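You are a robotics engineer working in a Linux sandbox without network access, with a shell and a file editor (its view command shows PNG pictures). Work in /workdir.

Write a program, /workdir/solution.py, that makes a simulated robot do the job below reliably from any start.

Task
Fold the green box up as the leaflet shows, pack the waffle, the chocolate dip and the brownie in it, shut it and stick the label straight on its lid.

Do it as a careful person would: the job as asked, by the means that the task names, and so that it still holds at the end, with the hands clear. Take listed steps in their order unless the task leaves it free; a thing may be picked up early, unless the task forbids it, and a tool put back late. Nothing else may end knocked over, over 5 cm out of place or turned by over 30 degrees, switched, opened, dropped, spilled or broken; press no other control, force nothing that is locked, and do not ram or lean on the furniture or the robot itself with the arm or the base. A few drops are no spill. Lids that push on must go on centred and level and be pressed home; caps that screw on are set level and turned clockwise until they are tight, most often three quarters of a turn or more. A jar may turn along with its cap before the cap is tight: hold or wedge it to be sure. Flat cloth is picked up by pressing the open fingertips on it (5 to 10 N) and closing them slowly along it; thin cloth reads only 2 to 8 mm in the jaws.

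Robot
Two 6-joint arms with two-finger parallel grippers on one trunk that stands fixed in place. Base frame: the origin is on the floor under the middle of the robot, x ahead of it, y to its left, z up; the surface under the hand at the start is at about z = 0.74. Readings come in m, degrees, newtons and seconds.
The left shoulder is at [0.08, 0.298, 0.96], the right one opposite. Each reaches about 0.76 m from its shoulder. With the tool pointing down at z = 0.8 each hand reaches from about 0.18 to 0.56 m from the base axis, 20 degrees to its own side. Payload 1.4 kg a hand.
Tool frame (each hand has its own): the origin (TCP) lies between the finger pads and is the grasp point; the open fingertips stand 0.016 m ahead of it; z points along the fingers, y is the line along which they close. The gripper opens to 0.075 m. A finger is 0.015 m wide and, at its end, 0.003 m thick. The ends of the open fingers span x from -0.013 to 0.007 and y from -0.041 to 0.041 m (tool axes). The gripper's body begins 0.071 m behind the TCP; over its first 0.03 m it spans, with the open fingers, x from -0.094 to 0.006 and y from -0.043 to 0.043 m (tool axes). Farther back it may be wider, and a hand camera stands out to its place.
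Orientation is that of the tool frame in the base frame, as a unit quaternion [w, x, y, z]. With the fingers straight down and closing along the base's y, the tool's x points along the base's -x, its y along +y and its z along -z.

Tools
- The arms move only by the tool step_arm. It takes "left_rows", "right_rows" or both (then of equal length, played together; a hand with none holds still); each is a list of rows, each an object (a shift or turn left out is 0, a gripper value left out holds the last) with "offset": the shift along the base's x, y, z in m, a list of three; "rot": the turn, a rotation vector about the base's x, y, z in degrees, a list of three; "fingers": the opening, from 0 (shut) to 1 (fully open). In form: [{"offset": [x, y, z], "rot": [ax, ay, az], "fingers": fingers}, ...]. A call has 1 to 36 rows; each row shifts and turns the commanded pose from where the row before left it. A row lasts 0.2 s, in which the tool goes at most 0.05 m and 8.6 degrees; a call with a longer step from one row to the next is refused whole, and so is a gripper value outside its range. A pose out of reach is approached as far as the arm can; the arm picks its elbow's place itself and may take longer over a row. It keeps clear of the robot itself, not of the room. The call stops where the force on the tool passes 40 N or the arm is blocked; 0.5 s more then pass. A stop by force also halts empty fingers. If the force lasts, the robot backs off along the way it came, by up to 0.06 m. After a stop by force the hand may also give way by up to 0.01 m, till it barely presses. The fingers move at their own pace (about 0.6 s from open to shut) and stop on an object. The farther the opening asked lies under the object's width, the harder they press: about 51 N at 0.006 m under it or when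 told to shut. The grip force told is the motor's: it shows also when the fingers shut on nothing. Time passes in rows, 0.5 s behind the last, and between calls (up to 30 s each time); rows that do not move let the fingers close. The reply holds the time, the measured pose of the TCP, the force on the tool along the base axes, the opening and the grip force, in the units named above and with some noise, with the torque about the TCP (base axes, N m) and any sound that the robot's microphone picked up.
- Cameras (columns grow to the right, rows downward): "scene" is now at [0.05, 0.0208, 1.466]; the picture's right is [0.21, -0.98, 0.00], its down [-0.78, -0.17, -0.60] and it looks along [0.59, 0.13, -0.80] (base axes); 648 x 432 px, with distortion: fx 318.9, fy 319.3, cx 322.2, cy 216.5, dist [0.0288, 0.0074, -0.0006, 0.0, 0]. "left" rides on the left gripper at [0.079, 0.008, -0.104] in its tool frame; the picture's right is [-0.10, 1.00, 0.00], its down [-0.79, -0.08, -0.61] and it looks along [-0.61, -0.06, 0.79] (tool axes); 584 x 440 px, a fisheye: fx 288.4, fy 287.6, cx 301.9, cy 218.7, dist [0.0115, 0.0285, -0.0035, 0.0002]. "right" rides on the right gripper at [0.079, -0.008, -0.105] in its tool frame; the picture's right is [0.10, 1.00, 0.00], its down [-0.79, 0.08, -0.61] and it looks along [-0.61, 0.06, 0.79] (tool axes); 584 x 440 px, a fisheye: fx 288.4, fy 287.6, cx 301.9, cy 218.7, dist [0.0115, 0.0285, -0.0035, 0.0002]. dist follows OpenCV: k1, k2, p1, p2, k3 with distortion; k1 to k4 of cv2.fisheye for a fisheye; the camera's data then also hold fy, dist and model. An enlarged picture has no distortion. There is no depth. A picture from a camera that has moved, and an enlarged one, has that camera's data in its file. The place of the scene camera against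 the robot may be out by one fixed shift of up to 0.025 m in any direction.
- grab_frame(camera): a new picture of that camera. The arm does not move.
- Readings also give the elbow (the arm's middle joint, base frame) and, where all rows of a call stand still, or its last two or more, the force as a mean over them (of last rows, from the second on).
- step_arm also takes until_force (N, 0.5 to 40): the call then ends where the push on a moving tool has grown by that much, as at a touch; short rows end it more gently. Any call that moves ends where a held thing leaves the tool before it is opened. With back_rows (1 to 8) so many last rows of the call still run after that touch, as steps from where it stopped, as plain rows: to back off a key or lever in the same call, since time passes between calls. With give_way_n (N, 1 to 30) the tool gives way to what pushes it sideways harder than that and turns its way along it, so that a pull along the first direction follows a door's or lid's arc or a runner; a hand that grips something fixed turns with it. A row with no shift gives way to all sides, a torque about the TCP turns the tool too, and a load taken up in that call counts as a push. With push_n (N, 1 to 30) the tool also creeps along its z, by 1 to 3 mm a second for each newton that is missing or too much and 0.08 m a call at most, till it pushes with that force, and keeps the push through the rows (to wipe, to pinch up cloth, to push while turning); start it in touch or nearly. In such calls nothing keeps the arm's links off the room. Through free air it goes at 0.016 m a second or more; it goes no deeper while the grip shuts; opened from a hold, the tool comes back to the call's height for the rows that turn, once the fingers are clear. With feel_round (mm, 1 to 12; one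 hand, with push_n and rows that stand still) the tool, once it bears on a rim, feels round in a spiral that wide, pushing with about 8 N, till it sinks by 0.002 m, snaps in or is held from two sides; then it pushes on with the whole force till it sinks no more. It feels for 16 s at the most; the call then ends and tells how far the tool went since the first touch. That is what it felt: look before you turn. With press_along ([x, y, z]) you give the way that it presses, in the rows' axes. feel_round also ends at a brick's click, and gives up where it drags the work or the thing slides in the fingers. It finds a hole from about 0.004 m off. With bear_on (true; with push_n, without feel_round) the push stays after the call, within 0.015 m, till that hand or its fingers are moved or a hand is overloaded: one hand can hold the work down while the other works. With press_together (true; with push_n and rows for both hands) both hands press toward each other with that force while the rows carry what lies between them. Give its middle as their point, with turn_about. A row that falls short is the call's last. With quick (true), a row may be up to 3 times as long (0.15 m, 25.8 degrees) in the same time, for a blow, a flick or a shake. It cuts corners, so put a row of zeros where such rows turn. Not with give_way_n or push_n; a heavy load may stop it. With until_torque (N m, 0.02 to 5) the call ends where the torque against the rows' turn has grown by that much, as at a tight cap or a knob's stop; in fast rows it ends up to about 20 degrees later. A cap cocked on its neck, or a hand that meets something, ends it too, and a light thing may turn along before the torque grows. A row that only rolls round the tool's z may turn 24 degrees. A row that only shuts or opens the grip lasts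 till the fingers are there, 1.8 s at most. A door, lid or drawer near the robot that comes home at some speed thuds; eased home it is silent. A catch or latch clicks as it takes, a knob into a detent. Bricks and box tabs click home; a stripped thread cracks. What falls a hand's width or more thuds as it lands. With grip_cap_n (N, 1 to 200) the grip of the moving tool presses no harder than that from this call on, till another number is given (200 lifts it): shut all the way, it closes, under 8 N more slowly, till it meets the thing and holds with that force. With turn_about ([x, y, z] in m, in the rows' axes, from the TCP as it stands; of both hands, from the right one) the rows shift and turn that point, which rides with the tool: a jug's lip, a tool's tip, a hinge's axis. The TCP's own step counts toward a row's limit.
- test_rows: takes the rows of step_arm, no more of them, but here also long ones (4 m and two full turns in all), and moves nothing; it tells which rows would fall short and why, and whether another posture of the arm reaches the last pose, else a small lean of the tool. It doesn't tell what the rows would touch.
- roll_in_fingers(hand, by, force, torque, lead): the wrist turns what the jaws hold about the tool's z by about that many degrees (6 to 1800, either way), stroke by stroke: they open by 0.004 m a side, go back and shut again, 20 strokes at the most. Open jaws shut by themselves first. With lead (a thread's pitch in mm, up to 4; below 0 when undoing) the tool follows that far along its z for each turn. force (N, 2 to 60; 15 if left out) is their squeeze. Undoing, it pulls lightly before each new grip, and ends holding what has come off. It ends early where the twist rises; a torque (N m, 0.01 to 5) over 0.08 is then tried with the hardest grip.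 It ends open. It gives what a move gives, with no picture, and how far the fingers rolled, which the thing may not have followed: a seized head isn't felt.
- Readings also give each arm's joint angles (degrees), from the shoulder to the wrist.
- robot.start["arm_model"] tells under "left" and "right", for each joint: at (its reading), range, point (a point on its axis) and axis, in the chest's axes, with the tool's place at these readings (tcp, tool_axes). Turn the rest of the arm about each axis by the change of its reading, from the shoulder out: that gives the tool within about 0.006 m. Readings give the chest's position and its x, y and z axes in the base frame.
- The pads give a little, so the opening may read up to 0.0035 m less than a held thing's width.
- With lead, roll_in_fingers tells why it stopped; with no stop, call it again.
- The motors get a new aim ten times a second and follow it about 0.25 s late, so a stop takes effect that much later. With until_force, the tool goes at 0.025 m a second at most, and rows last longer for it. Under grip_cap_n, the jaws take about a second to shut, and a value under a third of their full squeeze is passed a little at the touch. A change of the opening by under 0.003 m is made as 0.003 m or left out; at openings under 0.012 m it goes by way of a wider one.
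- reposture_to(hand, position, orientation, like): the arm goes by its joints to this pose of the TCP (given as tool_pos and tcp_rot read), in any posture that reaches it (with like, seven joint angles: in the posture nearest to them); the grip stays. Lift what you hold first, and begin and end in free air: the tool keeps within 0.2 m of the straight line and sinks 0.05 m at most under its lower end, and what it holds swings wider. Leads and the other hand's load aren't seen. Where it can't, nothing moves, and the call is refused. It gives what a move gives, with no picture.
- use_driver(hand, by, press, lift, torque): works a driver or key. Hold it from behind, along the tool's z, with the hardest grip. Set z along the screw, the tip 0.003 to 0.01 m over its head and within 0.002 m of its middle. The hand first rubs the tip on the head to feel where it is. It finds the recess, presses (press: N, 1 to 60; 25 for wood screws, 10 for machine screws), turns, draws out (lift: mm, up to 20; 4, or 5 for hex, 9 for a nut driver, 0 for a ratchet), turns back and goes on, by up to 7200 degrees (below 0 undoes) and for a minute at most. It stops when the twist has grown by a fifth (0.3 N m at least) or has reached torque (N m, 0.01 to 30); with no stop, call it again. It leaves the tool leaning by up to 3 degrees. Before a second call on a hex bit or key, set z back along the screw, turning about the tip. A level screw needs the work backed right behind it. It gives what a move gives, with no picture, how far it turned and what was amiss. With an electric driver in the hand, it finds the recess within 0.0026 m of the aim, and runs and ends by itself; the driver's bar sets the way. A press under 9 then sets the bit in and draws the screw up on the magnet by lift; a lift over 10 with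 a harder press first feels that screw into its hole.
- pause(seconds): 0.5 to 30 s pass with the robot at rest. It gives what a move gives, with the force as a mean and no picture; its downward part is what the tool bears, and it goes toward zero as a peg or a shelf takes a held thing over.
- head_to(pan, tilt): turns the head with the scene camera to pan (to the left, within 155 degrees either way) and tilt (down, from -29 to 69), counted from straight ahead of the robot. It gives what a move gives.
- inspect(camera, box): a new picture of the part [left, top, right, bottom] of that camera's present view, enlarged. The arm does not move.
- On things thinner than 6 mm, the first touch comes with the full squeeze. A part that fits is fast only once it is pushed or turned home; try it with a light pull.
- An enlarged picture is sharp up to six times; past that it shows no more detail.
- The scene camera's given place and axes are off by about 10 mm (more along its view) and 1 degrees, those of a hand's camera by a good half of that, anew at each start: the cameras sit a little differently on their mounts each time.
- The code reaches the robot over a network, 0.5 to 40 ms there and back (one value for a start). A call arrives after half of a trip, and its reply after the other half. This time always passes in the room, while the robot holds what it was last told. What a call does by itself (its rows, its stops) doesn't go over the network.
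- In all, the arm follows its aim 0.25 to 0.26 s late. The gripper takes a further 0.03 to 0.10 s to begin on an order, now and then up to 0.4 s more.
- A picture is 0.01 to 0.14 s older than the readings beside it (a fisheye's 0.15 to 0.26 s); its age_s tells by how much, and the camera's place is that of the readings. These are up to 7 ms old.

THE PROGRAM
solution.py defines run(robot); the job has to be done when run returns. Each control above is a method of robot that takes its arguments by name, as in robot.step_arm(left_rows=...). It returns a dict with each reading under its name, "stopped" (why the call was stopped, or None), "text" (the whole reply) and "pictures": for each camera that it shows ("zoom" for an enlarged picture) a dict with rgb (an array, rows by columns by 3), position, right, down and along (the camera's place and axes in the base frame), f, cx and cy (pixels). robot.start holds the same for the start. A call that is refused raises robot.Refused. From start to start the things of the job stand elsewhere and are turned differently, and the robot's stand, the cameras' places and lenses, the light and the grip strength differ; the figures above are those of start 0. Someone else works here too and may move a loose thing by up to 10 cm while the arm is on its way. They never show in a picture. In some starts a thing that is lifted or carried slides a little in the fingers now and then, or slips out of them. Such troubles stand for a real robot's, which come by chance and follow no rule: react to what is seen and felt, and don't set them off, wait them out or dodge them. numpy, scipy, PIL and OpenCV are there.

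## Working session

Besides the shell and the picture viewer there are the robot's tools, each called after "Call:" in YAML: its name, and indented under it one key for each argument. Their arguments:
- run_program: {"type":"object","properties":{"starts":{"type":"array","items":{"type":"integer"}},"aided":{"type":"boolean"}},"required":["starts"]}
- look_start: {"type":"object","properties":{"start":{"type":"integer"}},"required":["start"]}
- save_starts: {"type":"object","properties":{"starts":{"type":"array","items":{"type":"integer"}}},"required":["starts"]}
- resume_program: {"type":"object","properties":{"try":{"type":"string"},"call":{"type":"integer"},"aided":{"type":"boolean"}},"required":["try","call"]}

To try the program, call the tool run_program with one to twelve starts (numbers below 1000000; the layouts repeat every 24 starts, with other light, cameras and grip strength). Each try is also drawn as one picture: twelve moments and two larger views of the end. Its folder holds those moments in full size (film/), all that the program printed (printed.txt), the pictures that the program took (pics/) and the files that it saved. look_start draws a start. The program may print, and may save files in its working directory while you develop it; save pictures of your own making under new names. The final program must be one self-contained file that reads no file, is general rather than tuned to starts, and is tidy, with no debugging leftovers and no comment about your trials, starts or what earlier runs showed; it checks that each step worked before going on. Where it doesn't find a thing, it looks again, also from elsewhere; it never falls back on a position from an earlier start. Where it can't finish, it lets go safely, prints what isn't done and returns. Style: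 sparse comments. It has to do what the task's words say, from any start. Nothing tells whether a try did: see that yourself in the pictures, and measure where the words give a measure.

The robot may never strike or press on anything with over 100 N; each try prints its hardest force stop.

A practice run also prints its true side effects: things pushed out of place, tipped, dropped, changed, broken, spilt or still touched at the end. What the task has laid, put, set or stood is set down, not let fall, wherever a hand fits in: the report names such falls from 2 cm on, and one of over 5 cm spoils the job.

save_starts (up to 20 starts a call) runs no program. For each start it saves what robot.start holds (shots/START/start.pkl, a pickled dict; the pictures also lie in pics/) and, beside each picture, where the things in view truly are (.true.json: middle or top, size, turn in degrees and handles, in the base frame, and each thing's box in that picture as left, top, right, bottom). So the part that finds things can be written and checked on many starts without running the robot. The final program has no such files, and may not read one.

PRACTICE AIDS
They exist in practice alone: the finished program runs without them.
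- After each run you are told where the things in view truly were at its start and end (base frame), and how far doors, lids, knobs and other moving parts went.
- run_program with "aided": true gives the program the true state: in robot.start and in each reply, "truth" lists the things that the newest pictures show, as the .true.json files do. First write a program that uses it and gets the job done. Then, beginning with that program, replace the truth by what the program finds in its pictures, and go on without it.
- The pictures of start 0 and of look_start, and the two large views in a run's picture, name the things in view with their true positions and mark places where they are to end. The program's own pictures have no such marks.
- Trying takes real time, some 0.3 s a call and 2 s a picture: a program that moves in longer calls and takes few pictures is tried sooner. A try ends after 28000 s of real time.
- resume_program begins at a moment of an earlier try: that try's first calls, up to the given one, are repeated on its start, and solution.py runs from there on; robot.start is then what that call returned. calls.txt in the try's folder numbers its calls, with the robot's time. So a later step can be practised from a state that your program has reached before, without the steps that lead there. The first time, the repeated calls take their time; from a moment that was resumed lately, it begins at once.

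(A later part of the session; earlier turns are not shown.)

```bash
cd /workdir; ls; wc -l src/*.py exp/*.py; ls runs | tail -15
```

```text
__pycache__
build.sh
exp
last.sh
pics
runs
shots
solution.py
src
src_bak_050
src_bak_065
src_bak_070
src_bak_071
src_bak_073
src_bak_074
src_bak_078
src_bak_079
src_bak_080
src_bak_081
src_bak_082
src_bak_083
src_bak_084
start0
tmp
   147 src/00_head.py
   180 src/10_model.py
   362 src/20_arm.py
   129 src/30_calib.py
   182 src/35_see.py
   114 src/36_things.py
   185 src/50_job.py
   135 src/52_watch.py
    54 src/55_slide.py
   170 src/56_food.py
    84 src/57_layout.py
   349 src/60_fold.py
   125 src/70_lid.py
   133 src/75_label.py
   185 src/80_main.py
    60 exp/aid.py
    32 exp/calib.py
   105 exp/dev.py
    15 exp/e1.py
    17 exp/e10.py
    17 exp/e11.py
    27 exp/e12.py
    12 exp/e13.py
     4 exp/e14.py
     4 exp/e15.py
    18 exp/e2.py
    13 exp/e3.py
    26 exp/e4.py
    27 exp/e5.py
    34 exp/e6.py
    30 exp/e7.py
    28 exp/e8.py
    34 exp/e9.py
    45 exp/eye.py
    22 exp/f1.py
    16 exp/f2.py
    12 exp/f3.py
     1 exp/from.py
    24 exp/g1.py
    17 exp/grip.py
    12 exp/h1.py
     7 exp/h2.py
    15 exp/h3.py
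     5 exp/h4.py
    19 exp/k1.py
    26 exp/k2.py
    12 exp/k3.py
     1 exp/l1.py
    42 exp/m1.py
    17 exp/prim.py
     7 exp/r1.py
     6 exp/r2.py
  3343 total
084_start4
084_start8
084_start9
085_start64
085_start65
085_start66
085_start67
085_start68
085_start69
085_start70
085_start71
085_start72
085_start73
085_start74
085_start75
```

```bash
cd /workdir; cat src/56_food.py
```

```text
# ---------------------------------------------------------------- food

GENTLE = 4.0
# The jaws are not told to shut any farther than to this part of the food's width.
YIELD = {"waffle": 0.875, "chocolate dip": 0.96, "brownie": 0.875}


def grasp(turn, lean, along=0):
    """The hand in a thing's frame: jaws across its width at turn 0, leaning toward the camera's side."""
    low = 3 + 7 * abs(np.sin(np.radians(lean)))
    return pose(R=rz(turn)) @ tool(mm(along + (9 - low) * tan(lean), 0, low), (tan(lean), 0, -1), (-1, 0, 0))


def span(name, G):
    return FOOD[name][int(abs(G[1, 1]) > 0.7)]


class Packer(Slider):
    def can_take(self, name, F, G):
        """Whether the left hand can go to this grasp, clear of the box and with its open fingers clear of the other food."""
        fingers = apply(F @ G, grid((-0.02, 0, 0.008), (-0.043, -0.035, 0.035, 0.043)) + TIP)
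        if any(distance(P, FOOD[other], fingers).min() < 0.003 for other, P in self.food.items() if other != name):
            return False
        q, ease = self.left.comfort(F @ G)
        return ease > 2 and min(self.left.room(q, box).min() for box in (self.obstacles(), self.open_box)) > 0.004

    def packing(self, name, F):
        """A grasp for this food at F, and the hand's pose in the box frame that sets it down; None if there is none.

        The hand has to lean toward the box's front, so that its wrist stays off the upright lid."""
        if name == "waffle":
            tilted = pose(mm(-10, 27, 0)) @ hinge(mm(0, -28, 0), (1, 0, 0), np.radians(18))
            choices = [(grasp(turn, lean), tilted @ grasp(0, lean)) for lean in (12, 20, 4) for turn in (0, 180)]
        elif name == "brownie":
            choices = [(grasp(turn, lean), pose(mm(-36, -16, 0), rz(90)) @ grasp(0, lean)) for lean in (17, 21) for turn in (90, 270)]
        else:
            tilted = pose(mm(44, -19, 0)) @ hinge(mm(-22, 0, 0), (0, -1, 0), np.radians(7)) @ pose(R=rz(90))
            ahead = np.degrees(np.arctan2(F[1, 3] - 0.3, F[0, 3] - 0.06)) - yaw_of(F)
            choices = [(grasp(ahead + turn, lean), tilted @ grasp(0, lean)) for lean in (17, 21) for turn in (0, -30, 30, -60, 60, -90, 90)]
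        return next(((G, T) for G, T in choices if self.can_take(name, F, G)), None)

    def grasps(self, name):
        """Any grasps that serve to move this food on the table, the best first."""
        turns = range(0, 360, 20) if name == "chocolate dip" else (0, 180, 90, 270) if name == "brownie" else (0, 180)
        leans = (0, 14, -14, 28, -28, 38, -38, 46)
        for along in (0, -20, 20, -40, 40) if name == "waffle" else (0,):
            yield from (G for lean in leans for turn in turns for G in [grasp(turn, lean, along)] if self.can_take(name, self.food[name], G))

    def free_places(self, name, taken):
        """Places on the table for this food that are clear of the points `taken`, the nearest first."""
        now, size = self.food[name], FOOD[name]
        others = [apply(F, patch(FOOD[other] + 0.02)) for other, F in self.food.items() if other != name]
        taken = np.concatenate([taken] + others)
        places = [pose([x, y, TABLE], rz(yaw_of(now) + turn)) for turn in range(-90, 91, 30)
                  for x in np.arange(self.table_front + 0.04, 0.6, 0.02) for y in np.arange(0.15, 0.56, 0.02)]
        for F in sorted(places, key=lambda F: gap(F, now) @ np.array([1, 0.001]) + 0.5 * abs(F[0, 3] - 0.42)):
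            x, y, _ = apply(F, patch(size, 1)).T
            if x.min() > self.table_front + 0.015 and y.max() < self.table_left - 0.025 and distance(F, size, taken).min() > 0.012:
                yield F

    def take_up(self, name, G):
        """Looks again from just above, then grips gently; False if the food isn't in the jaws."""
        arm = self.left
        self.approach(arm, raised(self.food[name] @ G, 0.04), 1.0, tolerance=None)
        if not self.look_closely(name) or not self.can_take(name, self.food[name], G):
            return False
        T = self.food[name] @ G
        self.go({arm: raised(T, 0.026)}, tolerance=0.002)
        self.go({arm: [raised(T, 0.004)]}, step=0.005, tolerance=0.0015)
        if arm.lag[2] < -0.005:
            return False
        self.go({arm: [raised(T, -0.005)] * 2}, step=0.003)
        T = raised(T, np.clip(0.003 - 0.005 - arm.lag[2], -0.002, 0.006))
        self.go({arm: T}, step=0.003, tolerance=0.0015)
        self.grip(arm, span(name, G) * YIELD[name] / OPEN, grip_cap_n=GENTLE)
        self.trace("gripped " + name, arm)
        if arm.squeeze > 0.8 and arm.width < span(name, G) + 0.006:
            arm.cargo = apply(inv(G), patch(FOOD[name] - 0.016, 0.02) + mm(0, 0, 9))
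            self.go({arm: raised(arm.goal, 0.03)}, step=0.01)
            return True
        self.grip(arm, 1.0)
        return False

    def carry(self, path, clear):
        """Carries the food over to the first of these poses of the hand, and slowly through the others."""
        arm = self.left
        self.play({arm: self.transit(arm, lifted(arm.goal, clear), lifted(path[0], clear))})
        self.settle([arm], 0.002)
        for T in path:
            if arm.squeeze < 0.5 or np.linalg.norm(arm.lag) > 0.015:
                raise Stopped("the food has slipped out or met something")
            self.go({arm: T}, step=0.012 if T is path[0] else 0.005, tolerance=0.002)

    def set_down(self, name, G, path, clear, opening):
        """Lets the food go at the end of this path; if it can't get there, where it was taken from."""
        arm = self.left
        try:
            self.carry(path, clear)
        except Trouble:
            if arm.squeeze > 0.5:
                T = self.food[name] @ G
                self.carry([raised(T, 0.02), T], clear)
            raise
        finally:
            arm.cargo = arm.cargo[:0]
        self.trace("set down", arm)
        self.grip(arm, min(1.0, (arm.width + opening) / OPEN))

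    def move_aside(self, name, taken):
        """Moves food to a free place, if possible one from which it can be packed."""
        grasps = list(islice(self.grasps(name), 6))
        if not grasps:
            return self.pull_in(name, taken)
        places = ((F, G) for F in self.free_places(name, taken) for G in grasps if self.can_take(name, F, G))
        first = next(places, None)
        if first is None:
            raise Trouble("there is no free place for the %s" % name)
        F, G = next((found for found in chain([first], islice(places, 400)) if self.packing(name, found[0])), first)
        if self.take_up(name, G):
            self.set_down(name, G, [raised(F @ G, 0.02), F @ G], 0.04, OPEN)
            self.food[name] = F
        self.go({self.left: raised(self.left.goal, 0.05)}, step=0.012)

    def pull_in(self, name, taken):
        """Draws food that is too far off for a grasp toward the robot, with a fingertip lightly on its top."""
        arm, size = self.left, FOOD[name]
        shoulder = np.r_[arm.chain.points[0, :2], TABLE + size[2]]

        def touch():
            spots = apply(self.food[name], patch(np.maximum(size - [0.045, 0.036, 0], 0.002), 1) + [0, 0, size[2]])
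            spot = min(spots, key=lambda p: np.linalg.norm(p - shoulder))
            out = unit(spot - shoulder)
            poses = [tool(spot, out * tan(lean) - [0, 0, 1], -out) @ pose(mm(-6, 0, 0)) for lean in range(20, 55, 2)]
            return next((T for T in poses if arm.comfort(T)[1] > 2), poses[-1]), spot

        T, spot = touch()
        way = np.array([0.5, max(spot[1], self.place[1, 3] + 0.27), spot[2]]) - spot
        lane = np.concatenate([apply(shifted(self.food[name], k * way), patch(size + 0.03)) for k in np.linspace(0, 1.2, 9)])
        for other, F in self.food.items():
            if other != name and distance(F, FOOD[other], lane).min() < 0 and next(self.grasps(other), None) is not None:
                return self.move_aside(other, np.r_[taken, lane])
        self.approach(arm, raised(T, 0.03), 0.0, clear=0.06, tolerance=None)
        if self.look_closely(name):
            T, _ = touch()
            self.go({arm: raised(T, 0.008)}, step=0.008, tolerance=0.002)
            self.go({arm: T}, step=0.003, loads={arm: [0, 0, -2]})
            self.trace("touch", arm)
            self.go({arm: shifted(T, 0.1 * way)}, step=0.006, loads={arm: 1.5 * unit(way) - [0, 0, 2]})
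            self.go({arm: shifted(T, way)}, step=0.01)
            self.trace("pulled", arm)
        self.go({arm: raised(arm.T, 0.05)}, step=0.012, loads={arm: np.zeros(3)})

    def pack(self, name):
        """Lowers the food in front of its place, then pushes it back, which leaves room for the tuck flap."""
        arm = self.left
        G, T = self.packing(name, self.food[name])
        if not self.take_up(name, G):
            return
        T = self.B @ T
        if name == "waffle":
            self.set_down(name, G, [shifted(T, self.force(0, v, z) / 1000) for v, z in ((-20, 80), (-5, 22), (0, 0))], 0.095, 0.008)
            self.play({arm: [shifted(T, self.force(0, -0.002, 0.004))] * 2})
            self.grip(arm, (FOOD[name][1] - 0.006) / OPEN)
            self.trace("pushed", arm)
            self.grip(arm, (FOOD[name][1] + 0.004) / OPEN)
        else:
            path = [shifted(T, self.force(0, v, z) / 1000) for v, z in ((-3, 75), (-11, 26), (-10, 4), (0, 1))]
            self.set_down(name, G, path, 0.095, span(name, G) + 0.008 - arm.width)
        self.packed.add(name)
        self.go({arm: [shifted(arm.goal, -0.02 * T[:3, 2]), raised(shifted(arm.goal, -0.04 * T[:3, 2]), 0.06)]}, step=0.012)
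```

```bash
cd /workdir; cat src/20_arm.py; cat src/50_job.py
```

```text
# ---------------------------------------------------------------- arms

class Trouble(Exception):
    pass


class Stopped(Trouble):
    pass


FRICTION = np.radians([0.15, 1.1, 0.85, 0.6, 0.65, 0.55])
PLAY = np.radians([-0.12, -0.06, 0.02, -0.05, -0.14, -0.2])
SAG = np.radians([0.0, 0.04, 0.05, 0.5, 0.1, 0.04])
SOFTNESS = 1 / np.array([80.0, 80.0, 80.0, 10.5, 10.5, 10.5])
OPEN = 0.075
TIP = np.array([0.0, 0.0, 0.016])
PALM = np.array([0.0, 0.0, -0.071])
HAND = np.array([(x, y * s, z) for s in (-1, 1) for x, y, z in (
    (0, 40, 16), (7, 58, -60), (-94, 43, -71), (-94, 43, -101), (94, 22, -92), (94, 22, -120))]) / 1000
FINGER = np.array([(x, y, 16 - b) for b in range(0, 88, 4) for x in np.linspace(7, -8 - b, 6) for y in (0, 3 + b / 4)]) / 1000
# Balls that stand for the hand: place in the tool frame, then the radius kept from the trunk and from the other arm.
BALLS = np.array([(0, 0, 0, -58, 17), (3, 38, 12, -54, 5), (3, -38, 12, -54, 5), (-45, 0, -86, 1, 15),
                  (-85, 35, -86, -31, 16), (-85, -35, -86, -31, 16), (0, 35, -86, -33, 8), (0, -35, -86, -33, 8),
                  (79, 0, -104, -39, 14), (-44, 0, -140, -35, 31), (40, 0, -120, -53, 10),
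                  (0, 0, 0, -25, 34), (0, 0, 0, -19, 46), (0, 0, 0, -5, 51)]) / 1000


# Balls that enclose the hand: place in the tool frame and radius.
HULL = np.array([(x, y, -90, 23) for x in (-74, -44, -14) for y in (-24, 24)]
                + [(-44, 0, -128, 36), (-44, 0, -165, 36), (79, 0, -106, 23), (40, 0, -120, 14)]
                + [(x, y * s, z, r) for s in (-1, 1) for x, y, z, r in ((0, 30, 6, 12), (-8, 30, -22, 15), (-14, 30, -50, 18), (-46, 30, -56, 16))]) / 1000


def beyond(a, b):
    return np.hypot(np.maximum(a, 0), np.maximum(b, 0)) + np.minimum(np.maximum(a, b), 0)


class Arm:
    """One arm: what it was told, where its motors are, and where the tool then truly is."""

    def __init__(self, start, hand):
        self.hand = hand
        self.side = -1 if hand == "left" else 1
        self.chain = Chain(start, hand)
        self.told = read_pose(start, hand)
        self.q = read_joints(start, hand)
        self.aim = self.q.copy()
        self.way = np.zeros(6)
        self.trim = np.zeros(6)
        self.load = np.zeros(3)
        self.contact = TIP
        self.cargo = np.zeros((0, 3))
        self.strain = np.zeros(6)
        self.offsets = np.zeros(6)
        self.base = np.eye(4)
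        self.mount = inv(self.told) @ View(start["pictures"][hand]).T
        self.goal = self.true_pose(self.q)
        self.read(start)

    def read(self, reply):
        self.q = self.chain.ik(read_pose(reply, self.hand), read_joints(reply, self.hand))[0]
        self.force = np.array(reply[self.hand + "_wrist_force"], float)
        self.width, self.squeeze = reply[self.hand + "_grip_width"], reply[self.hand + "_grasp_force"]

    def gravity(self, q):
        T, P, A = self.chain.frames(q)
        links = [((P[1] + P[2]) / 2, 1.5), ((P[2] + P[3]) / 2, 1.0), ((P[3] + P[4]) / 2, 0.45),
                 ((P[4] + P[5]) / 2, 0.4), (apply(T, [-0.04, 0, -0.09]), 0.75)]
        places = np.array([p for p, _ in links])
        weights = 9.81 * np.array([m for _, m in links])
        torque = np.zeros(6)
        for i in range(1, 6):
            lever = weights[i - 1:] @ (places[i - 1:] - P[i])
            torque[i] = A[i, 1] * lever[0] - A[i, 0] * lever[1]
        return torque

    def flex(self, q, way):
        return SAG * (self.gravity(q) - self.strain) + PLAY * way

    def true_pose(self, q):
        return self.base @ self.chain.fk(q + self.offsets + self.flex(q, self.way))

    @property
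    def T(self):
        return self.true_pose(self.q)

    @property
    def lag(self):
        return apply(self.goal, TIP) - apply(self.T, TIP)

    def solve(self, T, q):
        """Motor angles that put the tool at T, and by how much they miss it."""
        goal = inv(self.base) @ T
        for _ in range(2):
            shift = self.offsets + SAG * self.gravity(q)
            q, miss = self.chain.ik(goal, q + shift, (-0.06, -0.06))
            q = q - shift
        over = np.maximum(self.chain.low + 0.02 - q, q - self.chain.high + 0.02).max()
        return np.clip(q, self.chain.low, self.chain.high), max(miss, 0.15 * over)

    def command(self):
        q = self.aim + (FRICTION - PLAY) * self.way + self.trim + (SOFTNESS + SAG) * self.strain
        return self.chain.fk(np.clip(q, self.chain.low, self.chain.high))

    def step_to(self, T, load, ease=2.0):
        """The command that brings the tool to T and has it push there with the force `load`."""
        q, miss = self.solve(T, self.aim)
        if miss > 0.001:
            q = self.nearest(T, self.aim, 0.35)
            d, a = gap(self.true_pose(q), T)
            if d > 0.012 or a > 20:
                raise Trouble("a place is out of the %s arm's reach" % self.hand)
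        strain = self.chain.jacobian(q)[1].T @ np.r_[load, np.cross(T[:3, :3] @ self.contact, load)]
        change = q - self.aim + 0.5 * SOFTNESS * (strain - self.strain)
        self.way = np.clip(self.way + np.clip(change / np.radians(0.1), -ease, ease), -1, 1)
        self.trim *= np.exp(-np.abs(q - self.aim) / np.radians(8))
        self.aim, self.goal, self.load, self.strain = q, T, load, strain
        return self.command()

    def correct(self):
        """Shift the command so that joints stuck short of their aim get there."""
        error = self.aim - PLAY * self.way + SAG * self.strain - self.q
        off = np.abs(error) > np.radians([0.08, 0.08, 0.08, 0.2, 0.2, 0.4])
        turning = off & (error * self.way < 0.5 * np.abs(error))
        self.trim = np.clip(self.trim + np.where(off, error, 0) * np.where(turning, 0.0, 1.0), -0.03, 0.03)
        self.trim = np.where(turning, 0.5 * self.trim - 0.15 * FRICTION * np.sign(error), self.trim)
        self.way = np.where(off, np.sign(error), self.way)
        return self.command()

    def eased(self, T, axis, elbow=50):
        """T, leaned about this axis through the fingertips as far as it takes to keep the elbow bent."""
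        tip, start = apply(T, TIP), np.r_[self.aim[0], 0.9, 1.3, 0.7, self.aim[4:]]
        for lean in range(0, 40, 2):
            leaned = hinge(tip, axis, np.radians(lean)) @ T
            q, miss = self.solve(leaned, start)
            if miss < 0.001 and q[2] > np.radians(elbow):
                break
        return leaned

    def nearest(self, T, q, shy=1.0):
        """Motor angles well inside their ranges that bring the tool to T's place, turned as nearly like it as can be."""
        margin = shy * np.radians([[3, 3, 22, 4, 4, 3], [3, 3, 4, 4, 4, 3]])
        shift = self.offsets + SAG * self.gravity(q)
        return self.chain.ik(inv(self.base) @ T, q + shift, margin, 0.03)[0] - shift

    def route(self, stops):
        """Joint angles along straight lines through free air, bent where the joints can't follow them."""
        path, A = [self.aim], self.goal
        for B in stops:
            last, turns = self.nearest(B, self.posture(B)), path[-1:]
            for T in line(A, B, 0.04, 7.0):
                turns.append(self.nearest(T, turns[-1]))
            if np.abs(turns[-1] - last).max() > 0.2 or np.abs(np.diff(turns, axis=0)).max() > 0.35:
                turns = np.linspace(path[-1], last, int(np.abs(last - path[-1]).max() / 0.1) + 2)
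            path += list(turns[1:])
            A = self.true_pose(path[-1])
        return path[1:]

    def posture(self, T):
        """A first guess at the joints for T."""
        x, y, _ = T[:3, 3] - 0.15 * T[:3, 2] - self.chain.points[0]
        turn = np.arctan2(y, x)
        out, across = rz(np.degrees(turn))[:, :2].T @ T[:3, 2]
        q = np.r_[self.side * turn, 0.7, 1.5, 0.9 - np.arctan2(out, -T[2, 2]), np.arccos(self.side * across), 0]
        R = self.chain.fk(q)[:3, :3].T @ T[:3, :3]
        q[5] = self.side * np.arctan2(R[1, 0], R[0, 0])
        return self.chain.ik(T, np.clip(q, self.chain.low, self.chain.high))[0]

    def balls(self, q):
        T, P, _ = self.chain.frames(q)
        return np.r_[apply(T, BALLS[:-3, :3]), P[3:5], [(3 * P[3] + P[2]) / 4]]

    def hull(self, q):
        """Centres and radii of balls that enclose the hand and the forearm."""
        T, P, A = self.chain.frames(q)
        arm = [P[4] - self.side * d * A[4] for d in (0, 0.025, 0.05)] + [P[3] + k * (P[2] - P[3]) for k in (0, 0.2, 0.4)]
        return np.r_[apply(T, HULL[:, :3]), arm, apply(T, self.cargo)], np.r_[HULL[:, 3], [0.036] * 3, [0.046] * 3, [0.012] * len(self.cargo)]

    def room(self, q, obstacles):
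        centres, radii = self.hull(q)
        return obstacles.query(centres)[0] - radii

    def comfort(self, T, q=None):
        """Joints for T, and the least room (degrees or mm) to the joints' ends, the trunk and the table."""
        q, miss = self.solve(T, self.posture(T) if q is None else q)
        if miss > 0.001:
            return q, -10 - 1000 * miss
        x, y, z = self.balls(q).T
        trunk = np.minimum(beyond(x - 0.224, z - 0.911), beyond(np.hypot(x - 0.065, np.abs(y) - 0.3) - 0.118, z - 1.064))
        joints = np.degrees(np.minimum(q - self.chain.low, self.chain.high - q)) - [0, 0, 25, 0, 12, 0]
        return q, min(joints.min(), 1000 * (trunk - BALLS[:, 3]).min() - 10, 1000 * (z[-3:].min() - TABLE) - 45,
                      1000 * (apply(T, HAND[np.abs(HAND[:, 2]) > 0.05])[:, 2].min() - TABLE) - 3)

    def restart(self, reply):
        """After a stop the robot aims at where the arm is."""
        self.told, self.aim = read_pose(reply, self.hand), self.q.copy()
        self.way, self.trim, self.strain, self.load = np.zeros(6), np.zeros(6), np.zeros(6), np.zeros(3)
        self.goal = self.T

    def reaches(self, poses, q=None):
        q = self.aim if q is None else q
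        for T in poses:
            q, miss = self.solve(T, q)
            if miss > 0.001:
                return None
        return q


def line(A, B, step=0.03, turn=6.0):
    d, a = gap(A, B)
    n = int(max(1, np.ceil(d / step), np.ceil(a / turn)))
    return [blend(A, B, (i + 1) / n) for i in range(n)]


def through(A, poses, step=0.03, turn=6.0):
    path = []
    for B in poses:
        path += line(A, B, step, turn)
        A = B
    return path


def ramp(points, steps):
    """These tuples of numbers joined up, with no change larger than `steps`; the first is left out."""
    return [p for a, b in zip(points, points[1:]) for p in np.linspace(a, b, int(np.abs(np.subtract(b, a) / steps).max()) + 2)[1:]]


def shifted(T, d):
    return pose(T[:3, 3] + d, T[:3, :3])


def raised(T, dz):
    return shifted(T, [0, 0, dz])


def lifted(T, clear):
    """T, raised till all of the hand is this high over the table."""
    return raised(T, max(0.0, TABLE + clear - apply(T, HAND)[:, 2].min()))


SHORTFALL = re.compile(r"(left|right) hand out of reach.*?\(row (\d+):.*?short by ([\d.]+) m and ([\d.]+) deg")


def as_row(A, B, fingers):
    row = {"offset": (B[:3, 3] - A[:3, 3]).tolist(), "rot": np.degrees(logm(B[:3, :3] @ A[:3, :3].T)).tolist()}
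    return row if fingers is None else {**row, "fingers": float(fingers)}


class Rig:
    """The robot: plays paths of true tool poses on either or both arms."""

    def __init__(self, robot):
        self.robot = robot
        self.left, self.right = self.arms = [Arm(robot.start, hand) for hand in HANDS]
        self.reply = robot.start
        self.clicks = 0

    def other(self, arm):
        return self.right if arm is self.left else self.left

    def apart(self, joints):
        """The room between the two arms, with these joints for either."""
        left, right = (arm.balls(joints.get(arm, arm.aim)) for arm in self.arms)
        return (np.linalg.norm(left[:, None] - right, axis=-1) - BALLS[:, 4, None] - BALLS[:, 4]).min()

    def take(self, reply):
        self.reply = reply
        self.clicks += sum(row.count("click") for row in reply["text"].splitlines() if row.startswith("heard"))
        for arm in self.arms:
            arm.read(reply)

    def send(self, commands, skips=8, **options):
        """commands: {arm: [(commanded pose, fingers), ...]}, all equally long. Rows that fall short are skipped."""
        tracks = {arm: [(arm.told, None)] for arm in commands}
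        for stage in zip(*commands.values()):
            gaps = [gap(track[-1][0], T) for track, (T, _) in zip(tracks.values(), stage)]
            n = int(max(max(1, np.ceil(d / 0.049), np.ceil(a / 8.4)) for d, a in gaps))
            for track, (T, fingers) in zip(tracks.values(), stage):
                track += [(blend(track[-1][0], T, (i + 1) / n), fingers) for i in range(n)]
        total = len(track) - 1
        count = min(total, 36)
        self.take(self.robot.step_arm(**{arm.hand + "_rows": [as_row(A, *b) for (A, _), b in zip(track, track[1:count + 1])]
                                         for arm, track in tracks.items()}, **options))
        if "left the tool" in (self.reply["stopped"] or "") and skips:
            row = min(int(re.search(r"row (\d+)", self.reply["stopped"] + " row 1")[1]), total)
            rest = {arm: tracks[arm][row:] if arm in tracks else [(arm.told, None)] * (total + 1 - row) for arm in self.arms}
            for arm in self.arms:
                arm.told = read_pose(self.reply, arm.hand)
            return self.send(rest, skips - 1, **options)
        if self.reply["stopped"]:
            why, holding = self.reply["stopped"], {arm: (arm.goal, 0.8 * arm.load) for arm in self.arms if arm not in commands}
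            for arm in self.arms:
                arm.restart(self.reply)
            for arm, (T, load) in holding.items():
                if load.any():
                    self.play({arm: [T] * 3}, loads={arm: load})
            raise Stopped(why)
        short = {hand: (int(row), 1000 * float(d) + float(a)) for hand, row, d, a in SHORTFALL.findall(self.reply["text"])}
        count = min([count] + [row for row, _ in short.values()])
        for arm, track in tracks.items():
            before, arm.told = track[count - 1][0], track[count][0]
            if arm.hand in short:
                arm.told = blend(arm.told, before, min(1.0, short[arm.hand][1] / (gap(before, arm.told) @ np.array([1000, 1]) + 0.01)))
        if short and not skips:
            for arm in commands:
                arm.restart(self.reply)
                arm.told = tracks[arm][count - 1][0]
            raise Stopped("the arms can't follow a path")
        if count < total:
            self.send({arm: track[count + 1:] for arm, track in tracks.items()}, skips - bool(short), **options)

    def play(self, paths, fingers=None, loads={}, ease=2.0, **options):
        """paths: {arm: [true poses]}, one pose a row; the shorter one waits at its end. Loads change evenly."""
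        n = max(len(p) for p in paths.values())
        commands, before = {}, [dict(vars(arm)) for arm in self.arms]
        for arm in {*paths, *loads}:
            path = list(paths.get(arm, [arm.goal]))
            path += path[-1:] * (n - len(path))
            f = fingers.get(arm) if isinstance(fingers, dict) else fingers if arm in paths else None
            forces = np.linspace(arm.load, np.asarray(loads.get(arm, arm.load), float), n + 1)[1:]
            try:
                steps = [arm.step_to(T, load, ease) for T, load in zip(path, forces)]
            except Trouble:
                for each, state in zip(self.arms, before):
                    vars(each).update(state)
                raise
            commands[arm] = list(zip(steps, f if np.ndim(f) else [f] * n))
        self.send(commands, **options)

    def bear(self, loads, rows=4):
        self.play({arm: [arm.goal] * rows for arm in loads}, loads=loads)

    def settle(self, arms, tolerance=0.001, tries=4):
        for _ in range(tries):
            late = [arm for arm in arms if gap(arm.T, arm.goal)[0] > tolerance]
            if not late:
                break
            self.send({arm: [(arm.correct(), None)] * 2 for arm in late})

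    def insist(self, arm, tolerance, newtons, tries=6):
        """Pushes harder, up to this force, till the fingertips are at their goal; False if they don't get there."""
        for _ in range(tries):
            if np.linalg.norm(arm.lag) < tolerance:
                break
            J = arm.chain.jacobian(arm.q)[1][:3]
            load = arm.load + 0.6 * np.linalg.solve(J * SOFTNESS @ J.T, arm.lag)
            self.bear({arm: load * min(1.0, newtons / np.linalg.norm(load))}, 2)
        return np.linalg.norm(arm.lag) < tolerance

    def go(self, goals, fingers=None, step=0.035, turn=6.5, tolerance=None, **options):
        """goals: {arm: pose or list of poses}, joined by straight lines."""
        paths = {arm: through(arm.goal, g if isinstance(g, list) else [g], step, turn) for arm, g in goals.items()}
        self.play(paths, fingers, **options)
        if tolerance:
            self.settle(list(goals), tolerance)

    def grip(self, arm, fingers, **options):
        for _ in range(3):
            before = arm.width
            self.send({arm: [(arm.told, fingers)] * 3}, **options)
            if abs(arm.width - before) < 0.002 or abs(arm.width - fingers * OPEN) < 0.004:
                break
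# ---------------------------------------------------------------- the job

HEAD_TILT = 57


def tool(tip, along, camera):
    """Tool pose with the fingertips at tip, the fingers along `along` and the camera's side toward `camera`."""
    z = unit(along)
    x = unit(np.asarray(camera, float) - z * np.dot(camera, z))
    R = np.array([x, np.cross(z, x), z]).T
    return pose(np.asarray(tip, float) - R @ TIP, R)


class Cell(Rig):
    """The robot with its cameras."""

    def __init__(self, robot):
        super().__init__(robot)
        self.scene_fix = np.eye(4)
        self.B = None
        self.angles = dict.fromkeys(CREASES, 0.0)
        self.locked, self.packed, self.food = set(), set(), {}
        self.flat = {"wingL", "wingR", "tuck"}
        self.attempt = 0

    def force(self, *newtons):
        return self.B[:3, :3] @ np.array(newtons, float)

    def rest_pose(self, arm):
        return pose([0.24, -0.47 * arm.side, 0.99], rz(-25 * arm.side) @ DOWN)

    def obstacles(self):
        return cKDTree(box_points(self.B, self.angles))

    def transit(self, arm, first, last):
        """Poses from here to `first`, and on to `last` by a way that keeps the arm off the box and the other arm."""
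        if self.B is None:
            return [arm.true_pose(q) for q in arm.route([first, last])]
        obstacles = self.obstacles()
        A, C = first[:3, 3], last[:3, 3]
        near, out = min(A[0], C[0], self.B[0, 3]), -arm.side * max(-arm.side * A[1], -arm.side * C[1])
        ways = [[]] + [[pose([max(near - back, 0.28), out - arm.side * wide, max(A[2], C[2]) + up], blend(first, last, s)[:3, :3])]
                       for back, wide, up in ((0.03, 0, 0), (0.07, 0.04, 0.02), (0.11, 0.09, 0.04)) for s in (1, 0)]
        ways += [[shifted(first, [-back, 0, up]), shifted(last, [-back, 0, up])] for back, up in ((0.04, 0.03), (0, 0.07), (-0.05, 0))]
        ways += [[shifted(last, [ahead, -arm.side * 0.12, 0])] for ahead in (0, 0.05)]
        inner = min(A, C, key=lambda p: np.linalg.norm(p - self.B[:3, 3]))

        def beside(wide, back, up, s):
            return pose(np.maximum(inner + self.force(arm.side * wide, -back, up), [0.28, -1, 0]), blend(first, last, s)[:3, :3])

        ways += [[beside(wide, back, up, s)] for back, up in ((0.07, 0), (0.12, 0.02)) for wide in (0.1, 0.17, 0.03) for s in (0.5, inner is C)]
        for x in np.random.default_rng(0).uniform((0.2, 0, 0, 0, 0.04, 0.02, 0), (0.36, 0.12, 0.06, 1, 0.18, 0.12, 0.04), (30, 7)):
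            ways.append([beside(*x[:4]), beside(*x[4:], inner is C)][::1 if inner is C else -1])
        best = -np.inf, None
        for via in ways:
            path = arm.route([first, *via, last])
            start = np.argmin([gap(arm.true_pose(q), first) @ np.array([1, 0.001]) for q in path])
            rooms = np.array([np.r_[arm.room(q, obstacles), self.apart({arm: q}) + 0.01] for q in path[start:]])
            spare = (rooms - np.minimum(0.018, np.minimum(rooms[0], rooms[-1]) - 0.004)).min()
            best = max(best, (spare, path), key=lambda b: b[0])
            if spare >= 0:
                break
        self.trace_route(arm, [w is via for w in ways].index(True), best[0], rooms)
        return [arm.true_pose(q) for q in best[1]]

    def park(self, arms=None, fingers=None):
        try:
            self.play({arm: self.transit(arm, lifted(arm.goal, 0.16), self.rest_pose(arm)) for arm in arms or self.arms}, fingers)
        except Trouble:
            for arm in arms or self.arms:
                self.unwind(arm)

    def unwind(self, arm):
        """Lifts a hand that can't follow its path, and has the robot take it to rest by its joints."""
        T = self.rest_pose(arm)
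        with suppress(Trouble):
            self.send({arm: [(shifted(arm.told, [0.02, 0, 0.1]), None)]})
        with suppress(self.robot.Refused):
            x, y, z, w = Rotation.from_matrix(T[:3, :3]).as_quat()
            self.take(self.robot.reposture_to(hand=arm.hand, position=T[:3, 3].tolist(), orientation=[w, x, y, z],
                                              like=np.insert(np.degrees(arm.posture(T)), 2, 0).tolist()))
        arm.restart(self.reply)

    def approach(self, arm, T, fingers, clear=0.11, tolerance=0.0015):
        """Up, across at a height of `clear` over the table, and down to T, slowly at the end."""
        path = self.transit(arm, lifted(arm.goal, clear), lifted(raised(T, 0.025), clear))
        path += line(path[-1], raised(T, 0.025), 0.04, 7) + line(raised(T, 0.025), T, 0.006)
        self.play({arm: path}, fingers, {arm: np.zeros(3)})
        if tolerance:
            self.settle([arm], tolerance)

    def release(self, arm, opening=0.022, back=0.09):
        """Takes the load off, opens the jaws a little more and draws the hand back along the fingers."""
        arm.contact = TIP
        self.play({arm: [arm.T] * 3}, loads={arm: np.zeros(3)})
        if opening:
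            self.grip(arm, min(1.0, (arm.width + opening) / OPEN), grip_cap_n=200)
        self.go({arm: arm.goal @ pose([0, 0, -back])})

    def trying(self, step, *args):
        """Does a step; where it is stopped or out of reach, the hands that made it draw back."""
        busy = [arm for arm in args if isinstance(arm, Arm)] or self.arms
        try:
            step(*args)
            return True
        except Trouble as trouble:
            note("trying", trouble)
            for arm in busy:
                for back in (0.06, 0.03):
                    with suppress(Trouble):
                        self.release(arm, 0.012, back)
                        break
            return False

    def scene(self):
        view = View(self.robot.grab_frame(camera="scene")["pictures"]["scene"])
        view.T = self.scene_fix @ view.T
        return view

    def zoom(self, points, margin=12):
        """An enlarged scene picture of these points."""
        pixels = self.wide.project(points)
        low = np.maximum(pixels.min(0) - margin, 0)
        high = np.minimum(pixels.max(0) + margin, self.wide.size - 1)
        view = View(self.robot.inspect(camera="scene", box=[int(v) for v in (*low, *high)])["pictures"]["zoom"])
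        view.T = self.scene_fix @ view.T
        return view

    def hand_view(self, arm):
        view = View(self.robot.grab_frame(camera=arm.hand)["pictures"][arm.hand])
        view.T = arm.T @ arm.mount
        return view

    def sight_poses(self, arm, B):
        """Varied poses from which the hand's camera sees the blank."""
        rng = np.random.default_rng(3)
        middle = apply(B, mm(0, 50, 0))
        poses = []
        for roll in (-75, -50, -25, 0, 0, 25, 50, 75, 95):
            for _ in range(300):
                R = (rx(arm.side * rng.uniform(-5, 50)) @ ry(rng.uniform(-40, 15))
                     @ rz(arm.side * (roll + rng.uniform(-12, 12))) @ DOWN)
                T = pose([rng.uniform(0.28, 0.48), -arm.side * rng.uniform(-0.06, 0.2), rng.uniform(0.865, 0.90)], R)
                eye = T @ arm.mount
                look = eye[:3, 2]
                spot = eye[:3, 3] + look * (TABLE - eye[2, 3]) / min(look[2], -0.01)
                if (look[2] < -0.55 and eye[2, 3] > 0.9 and np.linalg.norm(spot - middle) < 0.15
                        and arm.reaches(line(poses[-1] if poses else self.rest_pose(arm), T, 0.1, 25)) is not None):
                    poses.append(T)
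                    break
        return poses

    def sights_of_blank(self, arm, B):
        sights = []
        for T in self.sight_poses(arm, B):
            self.play({arm: line(arm.goal, T, 0.045, 7.5) + [T]})
            view = self.hand_view(arm)
            seen = camera_from_blank(view, B)
            if seen is not None:
                sights.append((arm.q.copy(), arm.way.copy(), seen, view))
        self.park([arm])
        return sights

    def calibrate(self):
        """Uses the flat blank as a target for all three cameras; it has to lie still till they have all seen it."""
        self.park(fingers=1.0)
        for self.pan in (0, 0, 12, -12):
            self.robot.head_to(pan=self.pan, tilt=HEAD_TILT)
            self.wide = self.scene()
            B = find_blank(self.wide)
            scene_in_blank = camera_from_blank(self.wide, B)
            if scene_in_blank is None:
                continue
            sights = {arm: self.sights_of_blank(arm, B) for arm in self.arms}
            note("sights", [len(s) for s in sights.values()])
            if min(map(len, sights.values())) >= 4 and gap(B, find_blank(self.scene())) @ np.array([1, 0.002]) < 0.016:
                break
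        else:
            raise Trouble("the flat box was not found")
        tips = {arm: fingertips([s[3] for s in sights[arm]], arm.mount) for arm in self.arms}
        self.B = calibrate(self.arms, sights, tips, scene_in_blank, self.wide.T, B)
        self.correct_scene(self.B @ scene_in_blank @ inv(self.wide.T))

    def correct_scene(self, T):
        self.scene_fix, self.wide.T = T @ self.scene_fix, T @ self.wide.T
```

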